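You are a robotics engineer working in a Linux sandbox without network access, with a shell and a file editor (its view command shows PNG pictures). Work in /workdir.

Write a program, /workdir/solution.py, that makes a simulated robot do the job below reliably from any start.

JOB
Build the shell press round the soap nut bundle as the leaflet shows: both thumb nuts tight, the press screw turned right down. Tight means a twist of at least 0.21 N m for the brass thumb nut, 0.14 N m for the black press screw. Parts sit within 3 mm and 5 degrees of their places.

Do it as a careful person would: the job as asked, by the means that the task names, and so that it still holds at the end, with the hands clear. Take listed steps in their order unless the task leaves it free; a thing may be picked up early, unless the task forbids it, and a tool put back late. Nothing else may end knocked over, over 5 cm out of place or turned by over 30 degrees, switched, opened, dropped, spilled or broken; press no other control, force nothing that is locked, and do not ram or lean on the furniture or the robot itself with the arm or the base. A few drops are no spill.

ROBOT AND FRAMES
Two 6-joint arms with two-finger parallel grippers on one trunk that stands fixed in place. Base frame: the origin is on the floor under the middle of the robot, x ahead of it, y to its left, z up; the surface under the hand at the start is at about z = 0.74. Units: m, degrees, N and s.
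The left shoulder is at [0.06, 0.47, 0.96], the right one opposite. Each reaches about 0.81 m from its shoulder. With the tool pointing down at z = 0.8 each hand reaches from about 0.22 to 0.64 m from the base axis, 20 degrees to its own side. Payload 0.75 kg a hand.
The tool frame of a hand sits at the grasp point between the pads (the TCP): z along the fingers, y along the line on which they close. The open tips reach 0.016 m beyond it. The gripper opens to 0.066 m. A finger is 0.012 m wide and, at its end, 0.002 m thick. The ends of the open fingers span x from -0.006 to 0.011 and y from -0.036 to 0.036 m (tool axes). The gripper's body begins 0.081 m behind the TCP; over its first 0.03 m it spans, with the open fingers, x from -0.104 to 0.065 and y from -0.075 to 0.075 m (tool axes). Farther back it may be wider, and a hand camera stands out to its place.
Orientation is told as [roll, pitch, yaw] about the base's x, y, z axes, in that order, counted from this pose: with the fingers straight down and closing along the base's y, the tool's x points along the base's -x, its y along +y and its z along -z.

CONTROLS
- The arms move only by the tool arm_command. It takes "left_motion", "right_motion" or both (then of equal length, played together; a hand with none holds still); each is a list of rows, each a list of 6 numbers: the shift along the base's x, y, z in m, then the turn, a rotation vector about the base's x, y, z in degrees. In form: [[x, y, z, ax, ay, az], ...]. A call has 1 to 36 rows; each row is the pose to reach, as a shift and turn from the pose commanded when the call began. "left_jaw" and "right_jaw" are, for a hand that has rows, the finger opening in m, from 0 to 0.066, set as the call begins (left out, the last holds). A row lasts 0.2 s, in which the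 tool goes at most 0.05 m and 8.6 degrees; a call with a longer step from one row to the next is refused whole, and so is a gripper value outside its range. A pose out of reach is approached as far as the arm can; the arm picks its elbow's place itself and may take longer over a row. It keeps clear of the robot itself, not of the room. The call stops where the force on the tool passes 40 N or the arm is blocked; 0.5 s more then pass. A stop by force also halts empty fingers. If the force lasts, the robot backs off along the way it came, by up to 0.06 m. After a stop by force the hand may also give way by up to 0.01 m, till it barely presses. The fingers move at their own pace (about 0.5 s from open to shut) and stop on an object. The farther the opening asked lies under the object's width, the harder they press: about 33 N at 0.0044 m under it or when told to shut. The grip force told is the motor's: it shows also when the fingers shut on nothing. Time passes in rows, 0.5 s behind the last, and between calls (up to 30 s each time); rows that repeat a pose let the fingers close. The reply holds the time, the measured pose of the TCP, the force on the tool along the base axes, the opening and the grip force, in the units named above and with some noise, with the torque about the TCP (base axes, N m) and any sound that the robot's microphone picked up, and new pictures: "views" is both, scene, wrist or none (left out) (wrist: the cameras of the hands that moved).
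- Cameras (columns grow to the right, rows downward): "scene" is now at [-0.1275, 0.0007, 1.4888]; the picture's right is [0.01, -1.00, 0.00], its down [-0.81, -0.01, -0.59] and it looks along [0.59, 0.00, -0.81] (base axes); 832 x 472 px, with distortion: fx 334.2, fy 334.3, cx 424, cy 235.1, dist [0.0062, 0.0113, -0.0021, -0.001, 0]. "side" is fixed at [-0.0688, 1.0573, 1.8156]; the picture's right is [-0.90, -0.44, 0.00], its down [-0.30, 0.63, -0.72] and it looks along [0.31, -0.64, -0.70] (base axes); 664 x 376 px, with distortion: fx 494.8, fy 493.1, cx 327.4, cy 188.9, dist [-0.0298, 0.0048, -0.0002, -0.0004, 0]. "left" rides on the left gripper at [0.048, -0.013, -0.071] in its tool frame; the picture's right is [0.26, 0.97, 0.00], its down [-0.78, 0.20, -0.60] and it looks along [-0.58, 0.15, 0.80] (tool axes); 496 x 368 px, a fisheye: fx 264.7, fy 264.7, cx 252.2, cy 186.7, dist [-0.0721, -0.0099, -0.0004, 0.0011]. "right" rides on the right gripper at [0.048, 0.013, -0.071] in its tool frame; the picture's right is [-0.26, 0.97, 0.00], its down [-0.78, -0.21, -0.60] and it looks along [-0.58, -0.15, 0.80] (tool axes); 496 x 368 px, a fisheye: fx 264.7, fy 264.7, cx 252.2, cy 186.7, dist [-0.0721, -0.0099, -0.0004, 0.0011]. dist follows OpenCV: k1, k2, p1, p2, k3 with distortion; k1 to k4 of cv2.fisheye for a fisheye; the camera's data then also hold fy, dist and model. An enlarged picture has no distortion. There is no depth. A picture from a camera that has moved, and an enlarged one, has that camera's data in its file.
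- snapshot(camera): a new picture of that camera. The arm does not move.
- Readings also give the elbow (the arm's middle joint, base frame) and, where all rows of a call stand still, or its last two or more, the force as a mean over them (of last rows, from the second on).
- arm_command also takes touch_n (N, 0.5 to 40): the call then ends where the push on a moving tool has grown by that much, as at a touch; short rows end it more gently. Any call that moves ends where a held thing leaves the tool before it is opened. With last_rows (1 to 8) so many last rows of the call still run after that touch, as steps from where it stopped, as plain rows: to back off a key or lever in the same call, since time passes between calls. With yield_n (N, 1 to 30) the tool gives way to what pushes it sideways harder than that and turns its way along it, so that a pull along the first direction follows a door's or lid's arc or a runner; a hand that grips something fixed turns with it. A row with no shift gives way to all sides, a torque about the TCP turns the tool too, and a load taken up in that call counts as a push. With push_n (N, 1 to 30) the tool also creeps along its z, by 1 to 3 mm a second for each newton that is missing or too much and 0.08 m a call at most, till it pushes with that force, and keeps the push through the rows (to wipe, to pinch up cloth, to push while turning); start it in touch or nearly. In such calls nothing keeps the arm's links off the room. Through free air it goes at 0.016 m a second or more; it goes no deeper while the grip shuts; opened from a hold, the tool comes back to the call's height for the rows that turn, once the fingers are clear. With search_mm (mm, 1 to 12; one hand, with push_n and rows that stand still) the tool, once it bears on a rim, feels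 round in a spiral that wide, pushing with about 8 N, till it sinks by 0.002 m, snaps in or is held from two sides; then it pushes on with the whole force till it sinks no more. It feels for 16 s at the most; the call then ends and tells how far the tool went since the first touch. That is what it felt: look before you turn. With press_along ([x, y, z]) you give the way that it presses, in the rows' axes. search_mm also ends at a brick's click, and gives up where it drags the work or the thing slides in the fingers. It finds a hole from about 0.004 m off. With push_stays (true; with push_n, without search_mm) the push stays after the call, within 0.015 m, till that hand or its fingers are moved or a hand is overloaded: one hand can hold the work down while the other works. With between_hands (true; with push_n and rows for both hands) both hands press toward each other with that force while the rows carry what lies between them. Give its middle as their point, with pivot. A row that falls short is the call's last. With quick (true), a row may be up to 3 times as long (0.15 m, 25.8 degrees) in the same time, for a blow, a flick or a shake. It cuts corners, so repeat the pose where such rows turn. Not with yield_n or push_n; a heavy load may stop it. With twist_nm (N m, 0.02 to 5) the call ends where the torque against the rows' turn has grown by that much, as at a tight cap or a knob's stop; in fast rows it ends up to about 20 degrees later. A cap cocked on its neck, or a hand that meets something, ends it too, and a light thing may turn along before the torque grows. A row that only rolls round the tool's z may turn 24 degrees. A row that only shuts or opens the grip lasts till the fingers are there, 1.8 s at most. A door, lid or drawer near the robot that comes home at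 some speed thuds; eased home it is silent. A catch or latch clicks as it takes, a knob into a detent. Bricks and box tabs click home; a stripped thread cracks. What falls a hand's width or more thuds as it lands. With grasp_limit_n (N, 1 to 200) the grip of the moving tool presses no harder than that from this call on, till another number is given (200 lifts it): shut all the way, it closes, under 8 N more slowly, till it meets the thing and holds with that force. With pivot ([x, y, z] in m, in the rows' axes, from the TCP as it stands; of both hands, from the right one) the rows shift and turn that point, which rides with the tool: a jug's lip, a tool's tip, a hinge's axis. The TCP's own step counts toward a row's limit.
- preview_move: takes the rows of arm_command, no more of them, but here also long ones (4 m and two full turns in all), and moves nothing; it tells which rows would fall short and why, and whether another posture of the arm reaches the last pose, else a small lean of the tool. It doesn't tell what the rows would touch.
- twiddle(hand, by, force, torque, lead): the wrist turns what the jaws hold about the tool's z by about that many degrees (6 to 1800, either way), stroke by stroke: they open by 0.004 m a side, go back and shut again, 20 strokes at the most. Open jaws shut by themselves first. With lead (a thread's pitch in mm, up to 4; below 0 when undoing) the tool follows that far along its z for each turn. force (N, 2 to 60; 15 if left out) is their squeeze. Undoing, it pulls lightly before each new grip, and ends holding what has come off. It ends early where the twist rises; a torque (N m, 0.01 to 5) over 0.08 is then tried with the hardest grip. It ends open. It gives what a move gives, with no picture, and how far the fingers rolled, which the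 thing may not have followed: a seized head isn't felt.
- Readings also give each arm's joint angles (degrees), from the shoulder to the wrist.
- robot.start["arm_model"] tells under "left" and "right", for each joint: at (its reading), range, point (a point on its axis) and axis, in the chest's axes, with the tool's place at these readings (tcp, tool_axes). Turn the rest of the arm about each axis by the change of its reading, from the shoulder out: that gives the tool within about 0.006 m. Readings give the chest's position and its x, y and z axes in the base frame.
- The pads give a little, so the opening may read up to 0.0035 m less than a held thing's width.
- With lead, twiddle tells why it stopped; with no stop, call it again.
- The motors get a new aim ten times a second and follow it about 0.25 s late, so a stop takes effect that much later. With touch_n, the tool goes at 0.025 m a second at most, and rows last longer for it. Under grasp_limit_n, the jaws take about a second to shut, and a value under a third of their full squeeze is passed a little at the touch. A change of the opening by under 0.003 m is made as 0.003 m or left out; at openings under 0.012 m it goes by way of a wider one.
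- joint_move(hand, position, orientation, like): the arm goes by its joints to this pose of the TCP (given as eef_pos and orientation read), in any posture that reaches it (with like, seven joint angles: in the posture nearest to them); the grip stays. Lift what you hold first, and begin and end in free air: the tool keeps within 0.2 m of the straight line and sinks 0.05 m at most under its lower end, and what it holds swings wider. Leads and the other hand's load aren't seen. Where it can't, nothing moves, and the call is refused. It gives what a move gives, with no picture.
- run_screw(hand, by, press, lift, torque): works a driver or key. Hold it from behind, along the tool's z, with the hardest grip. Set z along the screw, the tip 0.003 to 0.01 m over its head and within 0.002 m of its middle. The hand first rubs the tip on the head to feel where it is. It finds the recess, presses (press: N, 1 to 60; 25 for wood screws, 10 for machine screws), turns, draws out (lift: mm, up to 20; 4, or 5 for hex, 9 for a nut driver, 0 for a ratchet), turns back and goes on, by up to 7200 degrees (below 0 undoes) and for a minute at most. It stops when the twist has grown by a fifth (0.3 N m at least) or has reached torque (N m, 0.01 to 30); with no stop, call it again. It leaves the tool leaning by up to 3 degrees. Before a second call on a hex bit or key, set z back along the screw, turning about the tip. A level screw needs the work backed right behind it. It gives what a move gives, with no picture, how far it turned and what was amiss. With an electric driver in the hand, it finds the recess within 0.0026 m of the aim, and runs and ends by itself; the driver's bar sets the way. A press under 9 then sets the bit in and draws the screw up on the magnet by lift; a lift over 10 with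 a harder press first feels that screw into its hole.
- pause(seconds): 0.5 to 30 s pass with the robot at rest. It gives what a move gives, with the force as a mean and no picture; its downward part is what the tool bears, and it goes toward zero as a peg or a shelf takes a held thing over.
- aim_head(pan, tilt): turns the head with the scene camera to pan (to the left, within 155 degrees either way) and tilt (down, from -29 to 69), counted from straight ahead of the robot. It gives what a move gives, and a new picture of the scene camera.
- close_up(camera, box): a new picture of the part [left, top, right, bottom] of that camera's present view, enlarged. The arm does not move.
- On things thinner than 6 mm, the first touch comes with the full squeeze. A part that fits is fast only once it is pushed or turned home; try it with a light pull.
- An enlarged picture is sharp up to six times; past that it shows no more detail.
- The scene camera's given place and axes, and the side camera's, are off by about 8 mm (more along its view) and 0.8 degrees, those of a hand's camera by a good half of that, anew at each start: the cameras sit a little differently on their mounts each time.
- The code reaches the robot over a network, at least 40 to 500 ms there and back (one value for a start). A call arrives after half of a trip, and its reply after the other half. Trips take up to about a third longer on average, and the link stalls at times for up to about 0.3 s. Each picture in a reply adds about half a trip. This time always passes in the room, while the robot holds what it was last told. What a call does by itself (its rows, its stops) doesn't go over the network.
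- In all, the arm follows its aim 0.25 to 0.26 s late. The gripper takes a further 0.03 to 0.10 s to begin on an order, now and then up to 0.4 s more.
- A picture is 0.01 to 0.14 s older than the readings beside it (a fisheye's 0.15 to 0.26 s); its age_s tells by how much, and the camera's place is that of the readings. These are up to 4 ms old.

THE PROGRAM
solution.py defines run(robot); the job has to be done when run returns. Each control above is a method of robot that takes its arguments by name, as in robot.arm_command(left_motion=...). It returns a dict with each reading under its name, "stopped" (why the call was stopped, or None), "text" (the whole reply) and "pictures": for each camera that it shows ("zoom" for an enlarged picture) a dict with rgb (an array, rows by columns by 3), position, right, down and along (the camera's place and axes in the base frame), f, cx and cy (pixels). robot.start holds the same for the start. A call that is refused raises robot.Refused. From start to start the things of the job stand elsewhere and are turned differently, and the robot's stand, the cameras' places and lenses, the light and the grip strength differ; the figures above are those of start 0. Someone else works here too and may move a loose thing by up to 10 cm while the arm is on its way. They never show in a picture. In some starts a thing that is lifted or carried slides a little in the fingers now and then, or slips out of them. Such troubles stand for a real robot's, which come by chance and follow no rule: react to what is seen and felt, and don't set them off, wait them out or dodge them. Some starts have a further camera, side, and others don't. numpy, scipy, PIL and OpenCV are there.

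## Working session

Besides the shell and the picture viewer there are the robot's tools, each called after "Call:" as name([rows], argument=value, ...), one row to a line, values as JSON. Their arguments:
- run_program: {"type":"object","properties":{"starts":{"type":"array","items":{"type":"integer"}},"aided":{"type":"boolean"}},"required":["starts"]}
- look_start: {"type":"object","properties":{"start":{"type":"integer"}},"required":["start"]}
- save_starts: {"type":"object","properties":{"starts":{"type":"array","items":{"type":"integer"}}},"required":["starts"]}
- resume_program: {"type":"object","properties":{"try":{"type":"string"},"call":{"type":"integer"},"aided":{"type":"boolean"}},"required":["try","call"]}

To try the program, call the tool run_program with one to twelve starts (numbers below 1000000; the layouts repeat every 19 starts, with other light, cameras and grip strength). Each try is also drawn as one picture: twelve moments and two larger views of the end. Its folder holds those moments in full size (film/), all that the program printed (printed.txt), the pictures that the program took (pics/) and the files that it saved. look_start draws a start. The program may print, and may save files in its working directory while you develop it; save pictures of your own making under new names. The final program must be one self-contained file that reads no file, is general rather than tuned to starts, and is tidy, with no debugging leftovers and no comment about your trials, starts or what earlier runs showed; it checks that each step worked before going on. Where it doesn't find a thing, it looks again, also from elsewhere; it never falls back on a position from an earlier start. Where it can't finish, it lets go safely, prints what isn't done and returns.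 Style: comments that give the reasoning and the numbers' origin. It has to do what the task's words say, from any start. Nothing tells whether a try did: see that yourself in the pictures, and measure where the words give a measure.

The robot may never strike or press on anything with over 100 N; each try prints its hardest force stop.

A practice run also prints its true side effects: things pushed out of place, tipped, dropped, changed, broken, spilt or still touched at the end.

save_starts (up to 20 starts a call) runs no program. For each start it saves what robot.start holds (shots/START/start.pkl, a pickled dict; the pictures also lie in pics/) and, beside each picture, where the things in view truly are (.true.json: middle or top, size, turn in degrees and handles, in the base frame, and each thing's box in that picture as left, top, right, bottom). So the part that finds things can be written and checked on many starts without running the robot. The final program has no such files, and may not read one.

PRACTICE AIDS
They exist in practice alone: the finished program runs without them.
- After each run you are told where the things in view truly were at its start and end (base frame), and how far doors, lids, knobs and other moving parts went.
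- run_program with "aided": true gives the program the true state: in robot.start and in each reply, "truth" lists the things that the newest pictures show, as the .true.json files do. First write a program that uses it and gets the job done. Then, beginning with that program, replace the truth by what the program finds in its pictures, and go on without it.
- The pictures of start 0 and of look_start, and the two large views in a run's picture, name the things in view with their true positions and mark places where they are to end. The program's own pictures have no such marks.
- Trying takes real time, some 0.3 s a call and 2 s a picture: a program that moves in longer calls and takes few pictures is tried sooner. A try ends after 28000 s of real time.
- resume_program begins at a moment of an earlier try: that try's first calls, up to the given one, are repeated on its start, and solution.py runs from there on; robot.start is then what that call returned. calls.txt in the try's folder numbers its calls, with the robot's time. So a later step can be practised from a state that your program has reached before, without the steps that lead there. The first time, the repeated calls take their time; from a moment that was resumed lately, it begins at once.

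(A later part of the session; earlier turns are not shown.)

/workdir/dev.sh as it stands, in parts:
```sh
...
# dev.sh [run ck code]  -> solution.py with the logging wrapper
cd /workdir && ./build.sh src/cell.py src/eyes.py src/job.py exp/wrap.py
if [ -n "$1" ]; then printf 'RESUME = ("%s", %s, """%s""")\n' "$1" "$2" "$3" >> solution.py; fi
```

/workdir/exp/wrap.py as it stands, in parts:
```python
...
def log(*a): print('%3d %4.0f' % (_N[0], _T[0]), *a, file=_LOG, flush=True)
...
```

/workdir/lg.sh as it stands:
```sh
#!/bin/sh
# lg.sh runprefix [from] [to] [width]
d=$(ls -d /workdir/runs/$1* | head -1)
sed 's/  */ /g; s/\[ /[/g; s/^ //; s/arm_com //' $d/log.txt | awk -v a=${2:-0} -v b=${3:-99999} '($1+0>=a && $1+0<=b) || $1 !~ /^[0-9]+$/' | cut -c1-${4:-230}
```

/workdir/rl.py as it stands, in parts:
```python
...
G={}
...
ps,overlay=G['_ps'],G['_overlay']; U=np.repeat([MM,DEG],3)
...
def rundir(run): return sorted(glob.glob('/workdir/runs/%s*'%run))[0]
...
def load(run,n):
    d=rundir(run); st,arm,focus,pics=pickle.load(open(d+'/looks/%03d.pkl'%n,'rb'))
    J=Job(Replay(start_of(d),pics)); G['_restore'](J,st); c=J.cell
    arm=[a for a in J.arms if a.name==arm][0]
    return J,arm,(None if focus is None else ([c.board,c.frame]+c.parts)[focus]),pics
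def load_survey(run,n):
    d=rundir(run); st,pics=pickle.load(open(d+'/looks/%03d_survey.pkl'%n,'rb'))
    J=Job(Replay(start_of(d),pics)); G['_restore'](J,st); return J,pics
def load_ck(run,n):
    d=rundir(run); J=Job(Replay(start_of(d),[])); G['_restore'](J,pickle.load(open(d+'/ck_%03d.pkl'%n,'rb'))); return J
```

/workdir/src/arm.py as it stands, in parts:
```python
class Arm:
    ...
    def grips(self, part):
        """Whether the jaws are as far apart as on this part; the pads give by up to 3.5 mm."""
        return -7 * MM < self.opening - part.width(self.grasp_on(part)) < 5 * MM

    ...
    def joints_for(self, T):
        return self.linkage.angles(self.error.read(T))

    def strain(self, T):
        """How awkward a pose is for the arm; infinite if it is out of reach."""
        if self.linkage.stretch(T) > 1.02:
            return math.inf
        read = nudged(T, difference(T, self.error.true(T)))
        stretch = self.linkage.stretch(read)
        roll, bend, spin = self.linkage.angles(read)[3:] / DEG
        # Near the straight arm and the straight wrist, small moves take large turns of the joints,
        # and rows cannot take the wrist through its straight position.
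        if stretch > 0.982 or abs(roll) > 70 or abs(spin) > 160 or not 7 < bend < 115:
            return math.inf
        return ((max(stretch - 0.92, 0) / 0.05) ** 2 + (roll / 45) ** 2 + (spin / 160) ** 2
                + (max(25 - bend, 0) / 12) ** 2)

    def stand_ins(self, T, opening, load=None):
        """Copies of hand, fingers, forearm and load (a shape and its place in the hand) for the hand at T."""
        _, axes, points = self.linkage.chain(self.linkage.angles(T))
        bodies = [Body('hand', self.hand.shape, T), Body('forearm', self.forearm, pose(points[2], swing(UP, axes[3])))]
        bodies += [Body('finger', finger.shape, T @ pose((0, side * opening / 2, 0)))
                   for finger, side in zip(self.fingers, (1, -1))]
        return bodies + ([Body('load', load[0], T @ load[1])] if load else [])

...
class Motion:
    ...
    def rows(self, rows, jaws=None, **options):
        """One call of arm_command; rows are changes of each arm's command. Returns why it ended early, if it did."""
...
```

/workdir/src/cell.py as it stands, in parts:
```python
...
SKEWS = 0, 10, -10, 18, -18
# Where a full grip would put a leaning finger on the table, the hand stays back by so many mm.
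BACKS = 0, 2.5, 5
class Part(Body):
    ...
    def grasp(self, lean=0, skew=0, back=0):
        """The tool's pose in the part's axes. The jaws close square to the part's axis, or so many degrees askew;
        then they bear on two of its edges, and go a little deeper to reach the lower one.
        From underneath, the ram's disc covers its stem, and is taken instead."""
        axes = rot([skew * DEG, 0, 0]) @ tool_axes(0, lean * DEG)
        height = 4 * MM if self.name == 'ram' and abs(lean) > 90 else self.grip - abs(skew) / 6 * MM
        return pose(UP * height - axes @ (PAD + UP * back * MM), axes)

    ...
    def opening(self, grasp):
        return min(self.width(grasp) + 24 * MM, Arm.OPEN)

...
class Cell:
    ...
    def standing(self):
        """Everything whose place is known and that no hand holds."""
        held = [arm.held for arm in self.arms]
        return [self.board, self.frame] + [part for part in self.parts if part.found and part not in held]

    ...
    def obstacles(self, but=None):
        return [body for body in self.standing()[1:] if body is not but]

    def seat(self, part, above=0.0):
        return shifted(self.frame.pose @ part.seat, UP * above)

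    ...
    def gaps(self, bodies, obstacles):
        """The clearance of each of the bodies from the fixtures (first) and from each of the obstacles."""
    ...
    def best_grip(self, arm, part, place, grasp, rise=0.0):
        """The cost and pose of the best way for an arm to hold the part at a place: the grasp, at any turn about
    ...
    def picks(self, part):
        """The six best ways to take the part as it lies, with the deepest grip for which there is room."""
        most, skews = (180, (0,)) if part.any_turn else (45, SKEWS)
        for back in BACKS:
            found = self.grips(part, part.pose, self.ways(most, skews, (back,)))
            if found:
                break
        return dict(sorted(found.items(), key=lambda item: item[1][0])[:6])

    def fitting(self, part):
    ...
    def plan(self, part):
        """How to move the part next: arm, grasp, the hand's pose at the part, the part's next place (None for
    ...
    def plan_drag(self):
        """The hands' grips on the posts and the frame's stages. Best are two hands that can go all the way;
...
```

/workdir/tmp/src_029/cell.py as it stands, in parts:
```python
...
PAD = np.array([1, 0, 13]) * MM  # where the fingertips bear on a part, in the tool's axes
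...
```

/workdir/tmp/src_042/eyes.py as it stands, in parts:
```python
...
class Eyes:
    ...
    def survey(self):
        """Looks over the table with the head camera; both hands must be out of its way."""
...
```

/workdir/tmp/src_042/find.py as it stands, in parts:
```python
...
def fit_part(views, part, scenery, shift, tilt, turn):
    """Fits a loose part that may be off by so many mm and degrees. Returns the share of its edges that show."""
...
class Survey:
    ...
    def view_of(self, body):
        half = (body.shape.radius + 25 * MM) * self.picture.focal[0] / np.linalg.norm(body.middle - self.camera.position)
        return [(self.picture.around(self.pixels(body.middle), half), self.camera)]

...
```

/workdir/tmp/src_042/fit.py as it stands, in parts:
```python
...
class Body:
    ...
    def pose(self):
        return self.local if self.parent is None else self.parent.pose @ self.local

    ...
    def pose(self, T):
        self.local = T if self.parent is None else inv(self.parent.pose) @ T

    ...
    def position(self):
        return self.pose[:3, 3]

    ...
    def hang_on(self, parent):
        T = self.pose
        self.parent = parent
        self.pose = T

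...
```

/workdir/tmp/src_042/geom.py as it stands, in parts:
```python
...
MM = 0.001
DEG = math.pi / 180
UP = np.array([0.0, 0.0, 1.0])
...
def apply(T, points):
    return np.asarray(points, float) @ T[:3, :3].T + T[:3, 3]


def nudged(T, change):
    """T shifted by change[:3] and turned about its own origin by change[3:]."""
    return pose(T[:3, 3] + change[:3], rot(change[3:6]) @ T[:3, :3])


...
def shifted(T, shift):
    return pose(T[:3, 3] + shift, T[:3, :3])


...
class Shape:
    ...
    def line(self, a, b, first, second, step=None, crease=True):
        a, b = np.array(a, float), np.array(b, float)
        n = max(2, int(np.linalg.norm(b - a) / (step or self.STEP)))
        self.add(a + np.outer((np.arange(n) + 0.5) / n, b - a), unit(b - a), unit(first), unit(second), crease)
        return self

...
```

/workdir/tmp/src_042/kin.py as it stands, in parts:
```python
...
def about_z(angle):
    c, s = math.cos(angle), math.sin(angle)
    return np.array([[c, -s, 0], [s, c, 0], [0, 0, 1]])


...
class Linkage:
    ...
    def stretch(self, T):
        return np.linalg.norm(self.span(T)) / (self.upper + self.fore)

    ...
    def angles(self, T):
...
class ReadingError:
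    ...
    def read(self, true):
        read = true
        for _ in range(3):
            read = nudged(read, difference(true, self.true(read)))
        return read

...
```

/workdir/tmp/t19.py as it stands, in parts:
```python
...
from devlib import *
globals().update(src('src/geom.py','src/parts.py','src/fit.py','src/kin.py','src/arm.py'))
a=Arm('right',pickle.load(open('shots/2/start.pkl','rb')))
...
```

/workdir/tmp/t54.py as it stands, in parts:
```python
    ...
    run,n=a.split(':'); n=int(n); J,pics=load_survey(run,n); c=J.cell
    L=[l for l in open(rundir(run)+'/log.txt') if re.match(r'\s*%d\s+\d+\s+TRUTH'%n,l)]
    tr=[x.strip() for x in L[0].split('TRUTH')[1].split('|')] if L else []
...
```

```bash
cd /workdir && export OMP_NUM_THREADS=1 && export PYTHONPATH=/workdir:$PYTHONPATH; ./lg.sh 041_start44 44 100 170 | grep -v "^[0-9]* [0-9]* [lr] \[" | head -40; ./lg.sh 040_start25 48 75 170 | grep -v "^[0-9]* [0-9]* [lr] \[" | head -20; ls runs/041_start44/ck_0* runs/040_start25/ck_0*
```

```text
48 91 SURVEY fra[262.4 -40.5 740.9] t0.0 y90.5 | cup[637.5 7.4 747.7] t0.0 | sie[584.4 223.7 747.7] t0.0 | bas[514.8 76. 747.9] t0.0 | bun[439.5 127.1 747.9] t0.0 | ram[3
48 91 TRUTH fra[270 -46 815] y-89 t0 | cup[643 5 770] y26 t0 | sie[588 221 756] y-67 t0 | bas[520 73 772] y4 t0 | bun[444 123 763] y-62 t0 | ram[369 112 761] y-91 t22 | b
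48 91 == fit cup
48 91 PLAN cup right lean 52 skew 0 (array([434.8, -70.7, 748. ]), 0)
48 91 == pick right cup
52 104 LOOK r d[2.8 -5.2 -1.7 -0.3 -0.8 -0.5] sup 0.78/318 | cup sup 0.82 d[-0.7 -0.5 0.4 0. -0. 0. ] [636.7 6.8 748.1] t0.0 TRUE[643 5 770] y26 t0
55 108 LOOK r d[-0.1 -0.4 0.2 0.1 -0.1 0.1] sup 0.80/346 | cup sup 0.83 d[-0.2 -0.8 0.1 -0. -0. -0. ] [636.5 6. 748.2] t0.0 TRUE[643 5 770] y26 t0
57 113 TEXT {} right hand out of reach, approached as far as the arm can: row 4 (row 4: joint 2 at its end (1 is at the shoulder); short by 0.003 m and 0.0 degrees)
57 113 !! SETBACK in send : a move ended early: right hand out of reach, approached as far as the arm can
57 113 == recover
61 120 joint_m r [597.8 -36.4 807.5] o65.8 F[1 0 1] w[47 16 -57] 
67 126 SURVEY fra[262.4 -40.5 740.9] t0.0 y90.5 | cup[637.4 7.4 747.8] t0.0 | sie[584.4 223.7 747.7] t0.0 | bas[514.7 76. 748. ] t0.0 | bun[439.5 127.1 747.9] t0.0 | ram[
67 126 TRUTH fra[270 -46 815] y-89 t0 | cup[643 5 770] y26 t0 | sie[588 221 756] y-67 t0 | bas[520 73 772] y4 t0 | bun[444 123 763] y-62 t0 | ram[369 112 761] y-91 t22 | 
67 126 == fit cup
67 126 PLAN cup right lean 52 skew 0 (array([434.8, -105.7, 748. ]), 0)
67 126 == pick right cup
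71 139 LOOK r d[0.1 0.2 -0.4 -0.1 -0. -0.1] sup 0.81/323 | cup sup 0.83 d[-0.6 -0.4 0.3 0. -0. 0. ] [636.8 6.9 748. ] t0.0 TRUE[643 5 770] y26 t0
74 142 LOOK r d[-0.3 -0.5 0.4 0.1 -0.1 0.1] sup 0.79/344 | cup sup 0.82 d[-0.3 -0.9 0.2 -0. 0. -0. ] [636.5 6. 748.2] t0.0 TRUE[643 5 770] y26 t0
76 147 settled [0.3 -0.1 0.2] rot [0.1 0.1 -0.2]
78 151 TEXT {} right hand out of reach, approached as far as the arm can: row 4 (row 4: joint 2 at its end (1 is at the shoulder); short by 0.004 m and 0.0 degrees)
78 151 !! SETBACK in send : a move ended early: right hand out of reach, approached as far as the arm can
78 151 == recover
82 157 joint_m r [597.4 -35.5 807.8] o65.8 F[-2 -1 1] w[46 17 -56] 
88 164 SURVEY fra[262.4 -40.5 740.9] t0.0 y90.5 | cup[637.4 7.4 747.7] t0.0 | sie[584.4 223.7 747.7] t0.0 | bas[514.7 76. 748. ] t0.0 | bun[439.5 127.1 747.9] t0.0 | ram[
88 164 TRUTH fra[270 -46 815] y-89 t0 | cup[643 5 770] y26 t0 | sie[588 221 756] y-67 t0 | bas[520 73 772] y4 t0 | bun[444 123 763] y-62 t0 | ram[369 112 761] y-91 t22 | 
88 164 == fit cup
88 164 PLAN cup right lean 52 skew 0 (array([434.8, -105.7, 748. ]), 0)
88 164 == pick right cup
92 177 LOOK r d[-0.1 0.7 -0.2 0. -0.1 0. ] sup 0.79/318 | cup sup 0.85 d[-0.7 -0.4 0.4 0. 0. 0. ] [636.7 7. 748.2] t0.0 TRUE[643 5 770] y26 t0
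95 181 LOOK r d[-0.3 -0.3 0.4 -0. -0.1 -0. ] sup 0.79/335 | cup sup 0.86 d[-0.4 -0.4 0. -0. 0. -0. ] [636.3 6.6 748.2] t0.0 TRUE[643 5 770] y26 t0
97 185 settled [0.2 -0.1 0.8] rot [0.1 -0.4 0.2]
99 189 settled [0.4 -0.3 0.1] rot [0.1 -0. -0.3]
49 99 SURVEY fra[263.2 -42.7 739.8] t0.0 y91.1 | cup[651.6 3.3 747.4] t0.0 | sie[598.2 219.7 747.8] t0.0 | bas[528.7 71.9 747.8] t0.0 | bun[453.3 122.6 747.9] t0.0 | ram[
49 99 TRUTH fra[256 -43 815] y-88 t0 | cup[643 6 770] y26 t0 | sie[588 221 756] y-67 t0 | bas[520 73 772] y4 t0 | bun[444 123 763] y-62 t0 | ram[369 112 761] y-91 t22 | b
49 99 == fit cup
49 99 PLAN cup right lean 52 skew 0 (array([434.8, -109.9, 748. ]), 0)
49 99 == pick right cup
53 122 LOOK r d[2.6 -5. -1.4 0. -0.8 -0.5] sup 0.74/331 | cup sup 0.81 d[-0.8 -0.4 0.4 -0. 0. -0. ] [650.8 3. 747.8] t0.0 TRUE[643 6 770] y26 t0
56 129 LOOK r d[-0.3 -0.5 0.2 0. 0. 0.3] sup 0.71/348 | cup sup 0.83 d[-0.4 -1.2 0.3 0. -0. 0. ] [650.4 1.7 748. ] t0.0 TRUE[643 6 770] y26 t0
57 136 settled [2.3 -0.5 0.9] rot [-0.1 0.1 0. ]
58 139 TEXT {} right hand out of reach, approached as far as the arm can: row 7 (row 7: joint 2 at its end (1 is at the shoulder); short by 0.004 m and 0.0 degrees)
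58 139 !! SETBACK in send : a move ended early: right hand out of reach, approached as far as the arm can
58 139 == recover
62 146 joint_m r [611. -40.8 806.9] o65.8 F[-2 0 2] w[46 17 -57] 
68 152 SURVEY fra[263.2 -42.7 739.9] t0.0 y91.1 | cup[651.5 3.3 747.4] t0.0 | sie[598.1 219.7 747.9] t0.0 | bas[528.6 71.8 747.9] t0.0 | bun[453.3 122.6 747.9] t0.0 | ram
68 152 TRUTH fra[256 -43 815] y-88 t0 | cup[643 6 770] y26 t0 | sie[588 221 756] y-67 t0 | bas[520 73 772] y4 t0 | bun[444 123 763] y-62 t0 | ram[369 112 761] y-91 t22 | 
68 152 == fit cup
68 152 PLAN cup right lean 52 skew 0 (array([434.8, -109.9, 748. ]), 0)
68 152 == pick right cup
72 184 LOOK r d[-0.2 0.7 -0.2 -0. -0.2 -0.1] sup 0.75/315 | cup sup 0.79 d[-0.7 -0.2 0.4 -0. 0. -0. ] [650.8 3.1 747.9] t0.0 TRUE[643 6 770] y26 t0
75 188 LOOK r d[-0.1 -0.4 0.3 -0. 0.1 -0. ] sup 0.70/335 | cup sup 0.81 d[-0.6 -0.7 0.3 -0. 0. -0. ] [650.1 2.4 748.1] t0.0 TRUE[643 6 770] y26 t0
runs/040_start25/ck_011.pkl
runs/040_start25/ck_029.pkl
runs/040_start25/ck_040.pkl
runs/040_start25/ck_049.pkl
runs/040_start25/ck_058.pkl
runs/040_start25/ck_068.pkl
runs/040_start25/ck_080.pkl
runs/040_start25/ck_086.pkl
runs/040_start25/ck_091.pkl
runs/041_start44/ck_011.pkl
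runs/041_start44/ck_028.pkl
runs/041_start44/ck_039.pkl
runs/041_start44/ck_048.pkl
runs/041_start44/ck_057.pkl
runs/041_start44/ck_067.pkl
runs/041_start44/ck_078.pkl
runs/041_start44/ck_088.pkl
```

```bash
cd /workdir && export OMP_NUM_THREADS=1 && export PYTHONPATH=/workdir:$PYTHONPATH; cat > tmp/t57.py <<'EOF'
from rl import *
for a in sys.argv[1:]:
    run,n,k=a.split(':'); J=load_ck(run,int(n)); c=J.cell; part=c.parts[int(k)]
    print('##',a,part.name,ps(part))
    for arm in c.arms:
        print('  now',arm.name,(arm.joints/DEG).round(1),'cmd',(arm.linkage.angles(arm.command)/DEG).round(1))
        for lean in (38,45,52,58,-45,-52,-58,64):
            for back in (0,5):
                g=part.grasp(lean,0,back); cost,T=c.best_grip(arm,part,part.pose,g)
                if T is not None:
                    r=arm.error.read(T); print('    ',arm.name[0],lean,back,'cost %.1f stretch %.3f'%(cost,arm.linkage.stretch(r)),(arm.linkage.angles(r)/DEG).round(1))
EOF
python3 tmp/t57.py 041_start44:78:0 040_start25:58:0
```

```text
## 041_start44:78:0 cup [636.52   6.04 748.16] t0.0
  now left [  8.2 -19.4 107.4  -1.3  92.1   6.9] cmd [  8.5 -19.6 106.9  -1.5  92.1   7.1]
     l 52 5 cost 9.6 stretch 0.980 [-32.3  83.2  22.8 -42.4  33.1  53.8]
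     l -52 5 cost 12.3 stretch 0.978 [ -32.3   82.8   23.9  -43.2   32.5 -125.2]
  now right [ 36.7  81.7  25.7  27.1  23.6 -36.2] cmd [ 36.7  81.7  25.7  27.1  23.6 -36.2]
     r 52 0 cost 8.5 stretch 0.977 [ 36.7  82.3  24.7  26.5  24.2 -35.3]
     r 52 5 cost 8.6 stretch 0.970 [ 36.6  80.4  28.1  28.3  23.  -37.2]
     r -52 0 cost 12.1 stretch 0.975 [ 36.7  82.1  25.6  26.8  23.8 144.4]
     r -52 5 cost 11.0 stretch 0.968 [ 36.6  80.1  28.9  28.5  22.6 142.4]
## 040_start25:58:0 cup [650.42   1.72 748.02] t0.0
  now left [  9.9 -21.6 109.   -0.8  93.7   8.3] cmd [ 10.  -21.9 108.7  -0.8  93.7   8. ]
     l -52 5 cost 12.4 stretch 0.981 [ -32.3   83.3   22.5  -41.9   33.6 -126.7]
  now right [ 36.6  81.5  26.4  27.7  24.1 -36.7] cmd [ 36.6  81.5  26.4  27.7  24.1 -36.7]
     r 52 0 cost 8.4 stretch 0.972 [39.5 81.1 27.1  2.6 19.9 -5.4]
     r 52 5 cost 8.4 stretch 0.972 [ 36.6  80.9  27.   27.7  23.8 -36.6]
     r -52 0 cost 12.2 stretch 0.974 [  42.4   81.8   26.1  -24.8   22.4 -151.9]
     r -52 5 cost 11.0 stretch 0.970 [ 36.6  80.5  28.   28.1  23.2 142.9]
```

```bash
cd /workdir && export OMP_NUM_THREADS=1 && export PYTHONPATH=/workdir:$PYTHONPATH; cat > tmp/t58.py <<'EOF'
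from rl import *
for a in sys.argv[1:]:
    run,n,k=a.split(':'); J=load_ck(run,int(n)); c=J.cell; part=c.parts[int(k)]
    arm=c.arms[1]
    for lean in (45,52,55,58,62,-52,-58):
      for dh in (0,5):
        g=shifted(part.grasp(lean,0,0),UP*dh*MM); rows=[]
        for turn in np.arange(0,360,5)*DEG:
            T=part.pose@pose(axes=about_z(turn))@g; r=arm.error.read(T); q=arm.linkage.angles(r)/DEG
            if arm.linkage.stretch(r)<0.99: rows.append((q[1],turn,T,q,arm.linkage.stretch(r)))
        for _,turn,T,q,s in sorted(rows,key=lambda r:r[0])[:1]:
            way=-T[:3,2]*0.06
            gp=np.min([c.gaps(arm.stand_ins(shifted(T,way*x),part.opening(g)),c.obstacles(but=part)) for x in (0,.5,1)],axis=0)/MM
            print(lean,dh,round(turn/DEG),q.round(1),'%.3f'%s,'strain %.1f %.1f'%(arm.strain(T),arm.strain(shifted(T,way))),'bend back %.0f'%(arm.joints_for(shifted(T,way))[4]/DEG),gp.min(axis=1).round(),gp.argmin(axis=1))
EOF
python3 tmp/t58.py 041_start44:78:0;  wc -l tmp/t54?.out
```

```text
52 0 40 [39.5 80.7 28.1  2.2 19.  -5. ] 0.970 strain 1.3 1.8 bend back 9 [30. 66. 25. 25.] [0 6 0 0]
52 5 40 [39.5 80.  28.5  2.2 19.3 -4.9] 0.969 strain 1.2 1.7 bend back 9 [35. 69. 30. 30.] [0 6 0 0]
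55 0 40 [39.5 79.5 32.4  4.1 13.  -6.8] 0.960 strain 1.7 inf bend back 3 [25. 64. 25. 25.] [0 6 0 0]
55 5 40 [39.5 78.8 32.7  3.9 13.3 -6.7] 0.959 strain 1.6 inf bend back 4 [30. 66. 30. 30.] [0 6 0 0]
58 0 40 [ 39.5  78.8  35.8   8.4   7.4 -11.2] 0.952 strain 2.6 inf bend back -3 [20. 61. 25. 25.] [0 6 0 0]
58 5 40 [ 39.5  78.1  36.1   8.1   7.7 -10.8] 0.951 strain 2.5 inf bend back -3 [25. 64. 30. 30.] [0 6 0 0]
62 0 40 [ 39.5  78.4  39.2  69.8   1.1 -72.5] 0.942 strain inf inf bend back -10 [12. 56. 25. 25.] [0 6 0 0]
62 5 40 [ 39.5  77.8  39.6  59.4   1.2 -62.1] 0.941 strain inf inf bend back -10 [17. 59. 30. 30.] [0 6 0 0]
-52 0 220 [ 39.5  80.5  28.8   2.   18.7 175.2] 0.969 strain inf inf bend back 9 [ 8. 65. 29. 29.] [0 6 0 0]
-52 5 220 [ 39.5  79.8  29.2   2.   19.  175.3] 0.968 strain inf inf bend back 9 [13. 68. 31. 31.] [0 6 0 3]
-58 0 220 [ 39.5  78.7  36.2   8.1   7.1 169.2] 0.950 strain inf inf bend back -3 [-2. 60. 29. 29.] [0 6 0 0]
-58 5 220 [ 39.5  78.1  36.6   7.7   7.4 169.6] 0.950 strain inf inf bend back -3 [-1. 63. 32. 34.] [0 6 0 0]
  28 tmp/t54a.out
  44 tmp/t54b.out
  72 total
```

```bash
cd /workdir && export OMP_NUM_THREADS=1 && export PYTHONPATH=/workdir:$PYTHONPATH; python3 - <<'EOF'
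def sub(f, a, b):
    s = open(f).read()
    assert s.count(a) == 1, (f, a, s.count(a))
    open(f, 'w').write(s.replace(a, b))
sub('src/arm.py', '''        roll, bend, spin = self.linkage.angles(read)[3:] / DEG
        # Near the straight arm and the straight wrist, small moves take large turns of the joints,
        # and rows cannot take the wrist through its straight position.
        if stretch > 0.982 or abs(roll) > 70 or abs(spin) > 160 or not 7 < bend < 115:
            return math.inf
        return ((max(stretch - 0.92, 0) / 0.05) ** 2 + (roll / 45) ** 2 + (spin / 160) ** 2
                + (max(25 - bend, 0) / 12) ** 2)''', '''        _, pitch, _, roll, bend, spin = self.linkage.angles(read) / DEG
        # Near the straight arm and the straight wrist, small moves take large turns of the joints,
        # and rows cannot take the wrist through its straight position. The shoulder's pitch ends
        # at a reading of 70 degrees, which is 81 here, as the elbow sits off the upper arm's line.
        if stretch > 0.982 or pitch > 82 or abs(roll) > 70 or abs(spin) > 160 or not 7 < bend < 115:
            return math.inf
        return ((max(stretch - 0.92, 0) / 0.05) ** 2 + (max(pitch - 77, 0) / 1.2) ** 2 + (roll / 45) ** 2
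                + (max(25 - bend, 0) / 12) ** 2 + (spin / 160) ** 2)''')
c='src/cell.py'
sub(c, '''        """The six best ways to take the part as it lies, with the deepest grip for which there is room."""
        most, skews = (180, (0,)) if part.any_turn else (45, SKEWS)
        for back in BACKS:
            found = self.grips(part, part.pose, self.ways(most, skews, (back,)))
            if found:
                break
        return dict(sorted(found.items(), key=lambda item: item[1][0])[:6])
''', '''        """The six best ways to take the part as it lies; a shallow grip is the less safe one."""
        ways = self.ways(180, (0,), BACKS) if part.any_turn else self.ways(45, SKEWS, BACKS)
        found = [(way, (cost + way[3] / 2, T)) for way, (cost, T) in self.grips(part, part.pose, ways).items()]
        return dict(sorted(found, key=lambda item: item[1][0])[:8])
''')
sub(c, 'The six best', 'The eight best')
sub(c, '# Where a full grip would put a leaning finger on the table, the hand stays back by so many mm.', '# Where a full grip is beyond reach or would put a leaning finger on the table, the hand stays back by so many mm.')
EOF
cat > tmp/t59.py <<'EOF'
# compare plans with the logged ones: args run ; every logged PLAN / DRAG that follows a checkpoint
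from rl import *
import re,time
for run in sys.argv[1:]:
    d=rundir(run); L=open(d+'/log.txt').read().split('\n')
    for i,l in enumerate(L):
        m=re.match(r'\s*(\d+)\s+\d+ (PLAN (\w+) .*|DRAG.*)',l)
        if not m or not os.path.exists(d+'/ck_%03d.pkl'%int(m.group(1))): continue
        J=load_ck(run,int(m.group(1))); c=J.cell; t=time.time()
        try:
            if m.group(3):
                part=next(p for p in c.parts if not p.fitted)
                if part.name!=m.group(3): continue
                r=c.plan(part); q=r[0].joints_for(r[2])/DEG
                new='PLAN %s %s lean %.0f skew %.0f'%(part.name,r[0].name,math.atan2(r[1][0,2],-r[1][2,2])/DEG,math.asin(r[1][2,1])/DEG)
                same=m.group(2).replace('-0 ','0 ').startswith(new.replace('-0 ','0 ').replace('skew -0','skew 0')) and ('None' in l)==(r[3] is None)
                back=(np.linalg.norm(apply(r[1],PAD)[:2])+abs(apply(r[1],PAD)[2]-part.grip))/MM
                if not same or back>1 or q[1]>77: print(run[4:],m.group(1),m.group(2)[5:70],'->',new[5:],r[3] is not None,'back %.0f pitch %.1f %.0fs'%(back,q[1],time.time()-t),flush=True)
            else:
                r=c.plan_drag(); new=str([(a.name,(np.array(w)/(1,MM,DEG,DEG)).round().tolist()) for a,w in r[0].items()])
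                if new not in l: print(run[4:],m.group(1),l[9:110],'->',new,flush=True)
        except Setback as e: print(run[4:],m.group(1),m.group(2)[:50],'->',e,flush=True)
EOF
python3 tmp/t56.py 041_start40:375:6 041_start43:311:5 041_start42:240:2 041_start48:368:4 041_start44:78:0 040_start25:58:0 | cut -c1-220; cat tmp/t54a.out tmp/t54b.out | grep -v '^[0-9]*:[0-9]* [0-9]*s *$' | grep '^4[2-5]\|^5[01]:5\|^51' | cut -c1-160 | tail -n +7
```

```text
## 041_start40:375:6 nut [264.19  81.8  752.24] t178.9 found True frame [261.14 -38.72 740.  ] t0.0 y87.0
  picks [] 3s
  plan left lean 150 tool [269.23  90.32 758.28] [-0.27 -0.43 -0.86] (array([438.1 ,  84.89, 763.85]), 100) 17s
     (np.float64(-0.681897953342725), 'l', 150, 0, 350, array([11. , 34.4, -0.3, -0.7]), array([7, 7, 0, 0]), np.float64(0.39720510233550665))
     (np.float64(-0.7587694380239984), 'l', 150, 0, 340, array([10.5, 42.3, -0.2, -0.8]), array([7, 1, 0, 0]), np.float64(0.5051530680335886))
     (np.float64(-0.826420403706063), 'l', 150, 0, 330, array([11.6, 54.4, -0.1, -0.8]), array([7, 1, 0, 0]), np.float64(0.6305896098761417))
     (np.float64(-0.8827953100297714), 'l', 150, 0, 320, array([11.1, 65.4, -0.1, -0.9]), array([1, 1, 0, 0]), np.float64(0.777828970114965))
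## 041_start43:311:5 bridge [360.85 -32.02 740.31] t1.4 y91.4 found True frame [261.38 -25.77 740.  ] t0.0 y89.7
  picks [] 1s
  plan left lean 8 tool [360.69 -31.09 765.3 ] [ 0.01 -0.12 -0.99] (array([400.  , 102.76, 748.  ]), 0) 5s
     (np.float64(-2.551554585691007), 'l', 0, 10, 180, array([16. , 47. ,  0.1, -2.6]), array([1, 1, 0, 0]), np.float64(0.957374348288844))
     (np.float64(-2.551554585691007), 'r', 0, 10, 180, array([16. , 45.7,  0.1, -2.6]), array([1, 1, 0, 0]), np.float64(0.950463609204444))
     (np.float64(-2.6797396080100455), 'l', 0, -10, 0, array([18. , 46.2, -2.7, -0.1]), array([1, 1, 0, 0]), np.float64(1.7960561969289004))
     (np.float64(-2.6797396080100455), 'r', 0, -10, 0, array([18. , 45.6, -2.7, -0.1]), array([1, 1, 0, 0]), np.float64(0.06109176319066849))
## 041_start42:240:2 basket [212.89 182.54 763.48] t88.2 found True frame [264.29 -42.71 739.64] t0.0 y90.2
  picks [] 1s
  plan left lean -90 tool [223.15 147.53 778.23] [-0.65  0.   -0.76] (array([400.  ,  12.8 , 763.43]), 40) 8s
     (np.float64(-2.1935311483267936), 'l', 90, 0, 230, array([11. , 65.2, -0.7, -2.2]), array([1, 1, 0, 0]), np.float64(0.4619208244241966))
     (np.float64(-2.3507408633923754), 'l', -105, 0, 50, array([29.5, 99.3, -2.4, -0.8]), array([0, 1, 0, 0]), np.float64(1.1369683897709393))
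     (np.float64(-2.42065690893567), 'l', -90, 0, 50, array([35.5, 66.5, -2.4, -0.5]), array([0, 1, 0, 0]), np.float64(0.8923731695804024))
     (np.float64(-2.5398203476950654), 'l', -120, 0, 50, array([16.1, 98.6, -2.5, -1. ]), array([0, 0, 0, 0]), np.float64(1.6417978219449896))
## 041_start48:368:4 ram [356.08  -9.67 768.93] t176.6 found True frame [266.03 -37.2  740.  ] t0.0 y93.2
  picks [('l', -135, 0, np.float64(47.4)), ('r', -135, 0, np.float64(47.6)), ('l', 135, 0, np.float64(50.8)), ('l', 150, 0, np.float64(57.0)), ('r', 150, 0, np.float64(57.1)), ('l', -150, 0, np.float64(57.3)), ('r', -150
  plan left lean -135 tool [362.56  -3.92 774.56] [-0.55 -0.48 -0.68] (array([434.77,   9.89, 768.94]), 90) 13s
## 041_start44:78:0 cup [636.52   6.04 748.16] t0.0 found True frame [262.41 -40.47 740.  ] t0.0 y90.5
  picks [('r', 52, 0, np.float64(17.3)), ('r', -52, 0, np.float64(25.6))] 0s
  plan right lean 52 tool [626.12  -2.68 792.03] [ 0.6   0.51 -0.62] (array([ 434.83, -105.69,  748.  ]), 0) 6s
## 040_start25:58:0 cup [650.42   1.72 748.02] t0.0 found True frame [263.24 -42.71 740.  ] t0.0 y91.1
  picks [('r', 52, 0, np.float64(20.7)), ('r', -52, 0, np.float64(29.3))] 0s
  plan right lean 52 tool [640.02  -7.01 791.89] [ 0.6   0.51 -0.62] (array([ 434.83, -109.92,  748.  ]), 0) 6s
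42:269 23s  bas MISSING <[200 171 764] y-1 t90> | ram[661 178 763] t0 <[648 198 763] y159 t0>
42:305 25s  bas MISSING <[200 171 764] y-1 t90> | bri[366 -41 755] t1 <[357 -26 755] y92 t0>
42:383 18s  bas MISSING <[200 171 764] y-1 t90> | nut[ 464 -256 755] t0 <[ 457 -239 755] y104 t0>
43:72 2s  cup[639 183 769] t0 <[644 163 770] y-6 t0>
43:181 20s  sie MISSING <[174 -49 748] y-140 t0>
43:185 20s  sie MISSING <[174 -49 748] y-140 t0>
43:205 19s  sie MISSING <[174 -49 748] y-140 t0>
43:238 18s  sie MISSING <[174 -49 748] y-140 t0>
43:272 20s  sie MISSING <[174 -49 748] y-140 t0>
43:311 22s  sie MISSING <[174 -49 748] y-140 t0> | bri[361 -32 746] t1 <[363 -46 747] y-90 t0>
44:115 2s  cup[ 435 -101 769] t0 <[ 442 -105 770] y119 t0>
44:208 16s  sie MISSING <[250 -35 802] y-98 t0>
44:357 1s  nut[ 441 -184 755] t0 <[ 449 -187 755] y50 t0>
44:401 1s  scr[401 -84 773] t0 <[408 -88 773] y-88 t0>
45:125 2s  bun[548 341 754] t21 <[544 335 759] y-59 t20>
45:222 2s  sie[438 59 756] t0 <[438 56 756] y120 t0> | bun[548 341 754] t20 <[544 335 759] y-60 t20>
45:285 1s  bas[267 -38 827] t0 <[267 -41 828] y84 t0>
45:458 4s  bri[ 397 -123 754] t0 <[ 397 -127 755] y-90 t0>
45:533 1s  nut[ 267 -105 895] t1 <[ 267 -108 895] y150 t0>
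50:512 25s  scr MISSING <[335 -96 755] y5 t65>
50:520 25s  scr MISSING <[335 -96 755] y5 t65>
50:524 26s  scr MISSING <[335 -96 755] y5 t65>
50:562 25s  scr MISSING <[335 -96 755] y5 t65>
51:199 2s  sie[599 229 756] t0 <[590 242 756] y-91 t0>
51:307 8s  bun[339 52 758] t93 <[332 64 759] y-123 t95>
51:332 2s  bun[445 -17 763] t0 <[437 -4 763] y33 t0>
51:431 6s  nut MISSING <[352 28 747] y-105 t180>
51:435 5s  nut MISSING <[352 28 747] y-105 t180>
51:465 6s  nut[435 77 762] t91 <[428 90 762] y152 t90>
51:536 1s  nut[ 491 -175 755] t0 <[ 485 -162 755] y-53 t0>
```

```bash
cd /workdir && export OMP_NUM_THREADS=1 && export PYTHONPATH=/workdir:$PYTHONPATH; ./lg.sh 041_start44 195 222 200 | grep -v "^[0-9]* [0-9]* [lr] \[" | head -20; echo; ./lg.sh 041_start45 555 580 200 | grep -v "^[0-9]* [0-9]* [lr] \[" | head -20; echo; ./lg.sh 041_start41 28 50 200 | grep -v "^[0-9]* [0-9]* [lr] \["; ls runs/041_start45/pics | tail -8; ls runs/041_start41/pics | sed -n 20,36p
```

```text
195 396 LOOK l d[-0.4 -0.5 -0.5 -0. 0.1 0.1] sup 0.77/662 | sieve sup 0.92 d[-1.7 -0.5 -0.1 0. -0.3 -0. ] TRUE[253 -38 829] y-99 t1
198 402 !! SETBACK in send : a move ended early: the held thing left the tool (injected)
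198 402 == recover
202 409 joint_m l [238.6 -18.3 866.2] o16.0 F[0 -1 2] w[-3 65 20] 
208 415 SURVEY fra[242.4 -30.3 740.7] t0.0 y107.3 | sie[243.4 -29.3 793. ] t0.5 | bas[514.7 76.1 747.9] t0.0 | bun[439.5 127.1 748. ] t0.0 | ram[370.5 117.1 745.5] t23.5 | bri[488.7 -378.8 743.7] t10.
208 415 TRUTH fra[250 -36 815] y-72 t0 | sie[250 -35 802] y-98 t0 | bas[520 73 772] y4 t0 | bun[444 123 763] y-62 t0 | ram[369 112 761] y-91 t22 | bri[495 -381 754] y166 t11 | nut[531 -223 755] y-40 t
208 415 == fit sieve
208 415 == hover sieve
210 425 == check_placed left sieve
212 425 LOOK l d[0.3 -0.6 -0. -0. 0. 0. ] sup 0.81/909 | sieve sup 0.98 d[-0.4 -0.8 1. 0.1 0.4 0.2] [243. -30.1 794.1] t0.1 seat[1.1 -0.4 0.1] t0.1 TRUE[250 -35 802] y-98 t0
212 425 == fit basket
212 425 PLAN basket left lean 8 skew 0 None
212 425 == pick left basket
215 432 LOOK l d[0.7 -0.3 -0.9 -0.1 -0. -0.1] sup 0.70/227 | basket sup 0.89 d[0. 0.4 0.3 0. -0. 0. ] [514.8 76.4 748.3] t0.0 TRUE[520 73 772] y4 t0
218 436 LOOK l d[-0.1 0.2 0.3 -0. 0. -0.1] sup 0.75/239 | basket sup 0.91 d[0. -0.2 0.3 -0. 0. -0. ] [514.8 76.3 748.6] t0.0 TRUE[520 73 772] y4 t0
220 441 settled [0.1 -0.2 0.5] rot [0.1 -0.1 0.1]
222 446 == insert left

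556 1089 LOOK r d[-0.1 -0.2 0. -0. 0. 0.1] sup 0.82/554 | screw sup 0.82 d[0.1 -0.1 -0.1 0.1 0.1 0. ] TRUE[266 -41 912] y-69 t0
557 1094 == release right
560 1099 == check_placed right screw
562 1099 LOOK r d[2.3 -0.6 -0. 0.3 0.3 -0. ] sup 0.76/708 | screw sup 0.88 d[1.4 -0.9 -0.5 -0. 0.1 -0.1] [265.7 -39.7 875. ] t0.3 y51.5 seat[-0.3 -0.1 9.5] t0.3 TRUE[265 -42 901] y-69 t0
567 1106 !! SETBACK in survey : the frame is not in sight
567 1106 Traceback (most recent call last):
File "solution.py", line 2407, in run
J.run()
~~~~~^^
File "solution.py", line 2458, in _run
self.overview()
~~~~~~~~~~~~~^^
File "solution.py", line 1870, in overview
self.eyes.survey()
~~~~~~~~~~~~~~~~^^
File "solution.py", line 2302, in g
try: r = f(self, *a, **k)
~^^^^^^^^^^^^^^^
File "solution.py", line 1698, in survey
raise Setback('the frame is not in sight')

34 68 !! SETBACK in send : a move ended early: stopped in row 6 (left hand): the held thing left the tool; the commanded pose is now the measured one
34 68 == leave_posts
43 83 !! SETBACK in survey : the frame is not in sight
43 83 == recover
47 83 SURVEY fra[331.8 -13.5 741.5] t3.1 y41.1 | cup[636.9 -45.6 747.5] t0.0 | sie[538.3 214.9 747.8] t0.0 | bas[578.4 116. 747.7] t0.0 | bun[434.5 129.2 746. ] t2.1 | ram[397.2 219.6 747.7] t0.0 | br
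47 83 TRUTH fra[337 -23 819] y-139 t3 | cup[646 -57 770] y127 t0 | sie[550 204 756] y50 t0 | bas[589 105 772] y67 t0 | bun[443 119 763] y-15 t0 | ram[409 210 763] y48 t0 | bri[394 -186 755] y-52 t0 | 
47 83 DRAG [('left', [1.0, 82.0, 37.0, -24.0]), ('right', [-1.0, 82.0, 24.0, 0.0])] [295.9 -26.7 740.8] [260. -40. 740.] 90.0
47 83 == take_posts
50 109 LOOK l d[-2.1 -2.6 -0.7 -0.9 0.2 -0.7] sup 0.77/673 | frame sup 0.83 d[-0.2 -2.3 -1.5 -1.3 -0.1 -0.8] [331.6 -15.8 740. ] t3.1 y40.4 TRUE[337 -23 819] y-139 t3
618_zoom.json
618_zoom.png
619_zoom.json
619_zoom.png
620_zoom.json
620_zoom.png
621_zoom.json
621_zoom.png
011_zoom.png
012_zoom.json
012_zoom.png
016_left.json
016_left.png
017_zoom.json
017_zoom.png
020_left.json
020_left.png
021_zoom.json
021_zoom.png
025_right.json
025_right.png
026_zoom.json
026_zoom.png
028_right.json
028_right.png
```

```bash
cd /workdir && export OMP_NUM_THREADS=1 && export PYTHONPATH=/workdir:$PYTHONPATH; cat > tmp/t60.py <<'EOF'
from rl import *
import json
def tiles(run,ns):
    d=rundir(run); out=[]
    for n in ns:
        j=json.load(open(d+'/pics/%03d_zoom.json'%n)); j['rgb']=cv2.imread(d+'/pics/%03d_zoom.png'%n)[...,::-1].copy(); out.append(j)
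    return out
so=G['fit_part']
def fp(views,part,scenery,*a):
    s=so(views,part,scenery,*a)
    if part.name in ('frame','sieve') : print('   fit',part.name,a,'%.2f'%s,ps(part))
    return s
G['fit_part']=fp
J=load_ck('041_start45',560); J.motion.robot.pics=tiles('041_start45',range(618,622)); c=J.cell
print(ps(c.frame)); c.parts[8].hang_on(c.frame); c.parts[8].pose=c.seat(c.parts[8],0.0095); c.parts[8].found=c.parts[8].placed=c.parts[8].fitted=True
for a in J.arms: a.held=None
S=G['Survey'].__init__
keep=[]
def init(self,*a): S(self,*a); keep.append(self)
G['Survey'].__init__=init
try: J.eyes.survey()
except Setback as e: print(e)
s=keep[-1]; v=s.view_of(c.frame)
im1=overlay(v[0][0],v[0][1],[c.frame],c.standing())
J,pics=load_survey('041_start44',208); c=J.cell
J.eyes.survey(); s=keep[-1]; p=c.parts[1]; p.pose=c.seat(p); v=s.view_of(p)
im2=overlay(v[0][0],v[0][1],[p],c.standing()+[p])
cv2.imwrite('tmp/m.png',np.hstack([cv2.resize(i,(600,600)) for i in (im1,im2)]))
EOF
python3 tmp/t60.py
```

```text
[264.91 -38.77 740.  ] t0.0 y91.6
   fit frame (6, 2, 4) 0.84 [265.2  -38.72 739.27] t0.0 y91.3
   fit frame (6, 2, 4) 0.81 [242.35 -30.31 740.71] t0.0 y107.3
   fit sieve (3, 8, 3) 0.59 [243.45 -29.25 793.02] t0.5
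   fit sieve (3.0, 10, 5) 0.30 [495.42 416.24 740.27] t0.0
   fit sieve (3.0, 10, 5) 0.28 [446.65 515.55 740.93] t12.5
   fit sieve (3.0, 10, 5) 0.29 [528.64 509.57 739.72] t0.0
   fit sieve (3.0, 10, 5) 0.30 [495.42 416.24 740.27] t0.0
   fit sieve (3.0, 10, 5) 0.28 [446.65 515.55 740.93] t12.5
   fit sieve (3.0, 10, 5) 0.29 [528.64 509.57 739.72] t0.0
   fit sieve (3.0, 10, 5) 0.45 [ 685.38 -244.19  772.84] t134.2
   fit sieve (3.0, 10, 5) 0.57 [ 676.01 -244.68  757.67] t41.5
   fit sieve (3.0, 10, 5) 0.48 [ 681.57 -122.48  757.96] t41.1
   fit sieve (3.0, 10, 5) 0.44 [ 685.72 -210.77  772.04] t138.3
   fit sieve (3.0, 10, 5) 0.45 [600.   509.43 774.44] t131.1
   fit sieve (3.0, 10, 5) 0.47 [ 688.79 -127.68  772.44] t138.3
```

View /workdir/tmp/m.png

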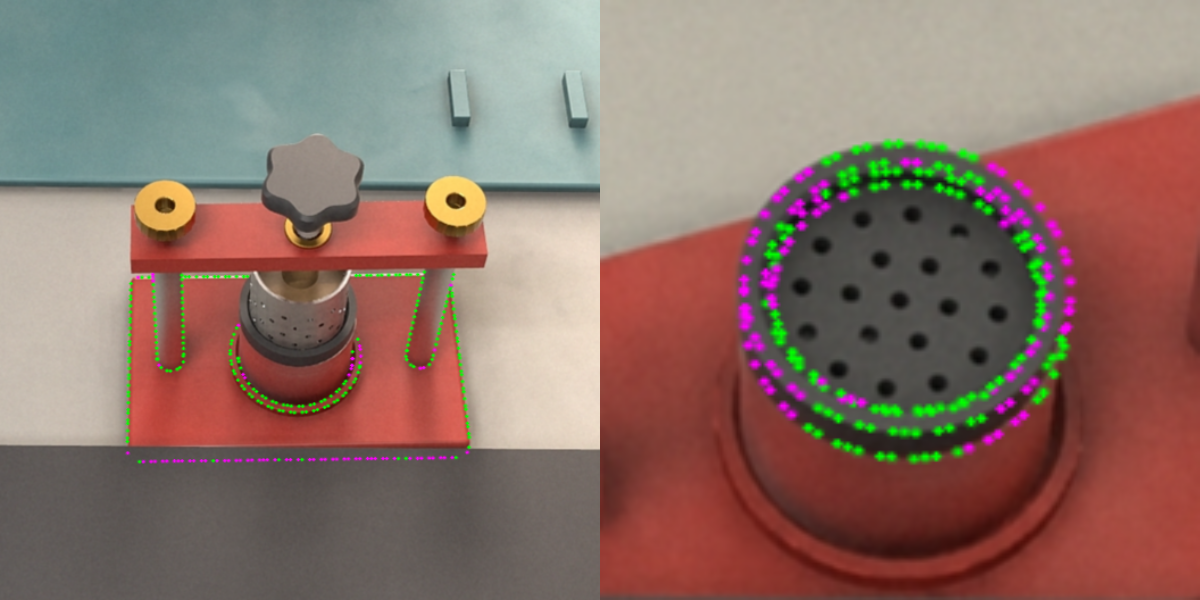

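```bash
cd /workdir && export OMP_NUM_THREADS=1 && export PYTHONPATH=/workdir:$PYTHONPATH; cat > tmp/t61.py <<'EOF'
from rl import *
import json
def tiles(run,ns):
    d=rundir(run); out=[]
    for n in ns:
        j=json.load(open(d+'/pics/%03d_zoom.json'%n)); j['rgb']=cv2.imread(d+'/pics/%03d_zoom.png'%n)[...,::-1].copy(); out.append(j)
    return out
J=load_ck('041_start45',560); J.motion.robot.pics=tiles('041_start45',range(618,622)); c=J.cell
c.parts[8].hang_on(c.frame); c.parts[8].pose=c.seat(c.parts[8],0.0095); c.parts[8].found=c.parts[8].placed=c.parts[8].fitted=True
for a in J.arms: a.held=None
S=G['Survey'].__init__
keep=[]
def init(self,*a): S(self,*a); keep.append(self)
G['Survey'].__init__=init
T0=c.frame.pose
J.eyes.survey(); s=keep[-1]; rng=np.random.default_rng(1)
for shift,tilt,turn in ((6,2,4),(2,1,1.5),(15,2,10)):
  for sig in (1,8):
    out=[]
    for k in range(10):
        c.frame.pose=nudged(T0,rng.normal(size=6)*np.array([1,1,0,0,0,0.7])*U*sig)
        out.append('%.2f'%fit_part(s.view_of(c.frame),c.frame,c.standing(),shift,tilt,turn))
    print(shift,sig,*out)
EOF
python3 tmp/t61.py
```

```text
6 1 0.84 0.84 0.84 0.84 0.84 0.84 0.84 0.84 0.84 0.84
6 8 0.84 0.47 0.51 0.52 0.53 0.52 0.84 0.86 0.49 0.84
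2 1 0.84 0.84 0.84 0.84 0.84 0.84 0.84 0.84 0.86 0.84
2 8 0.84 0.87 0.25 0.87 0.84 0.84 0.84 0.84 0.40 0.84
15 1 0.84 0.84 0.84 0.84 0.84 0.86 0.84 0.52 0.84 0.84
15 8 0.86 0.52 0.84 0.84 0.53 0.84 0.84 0.84 0.47 0.84
```

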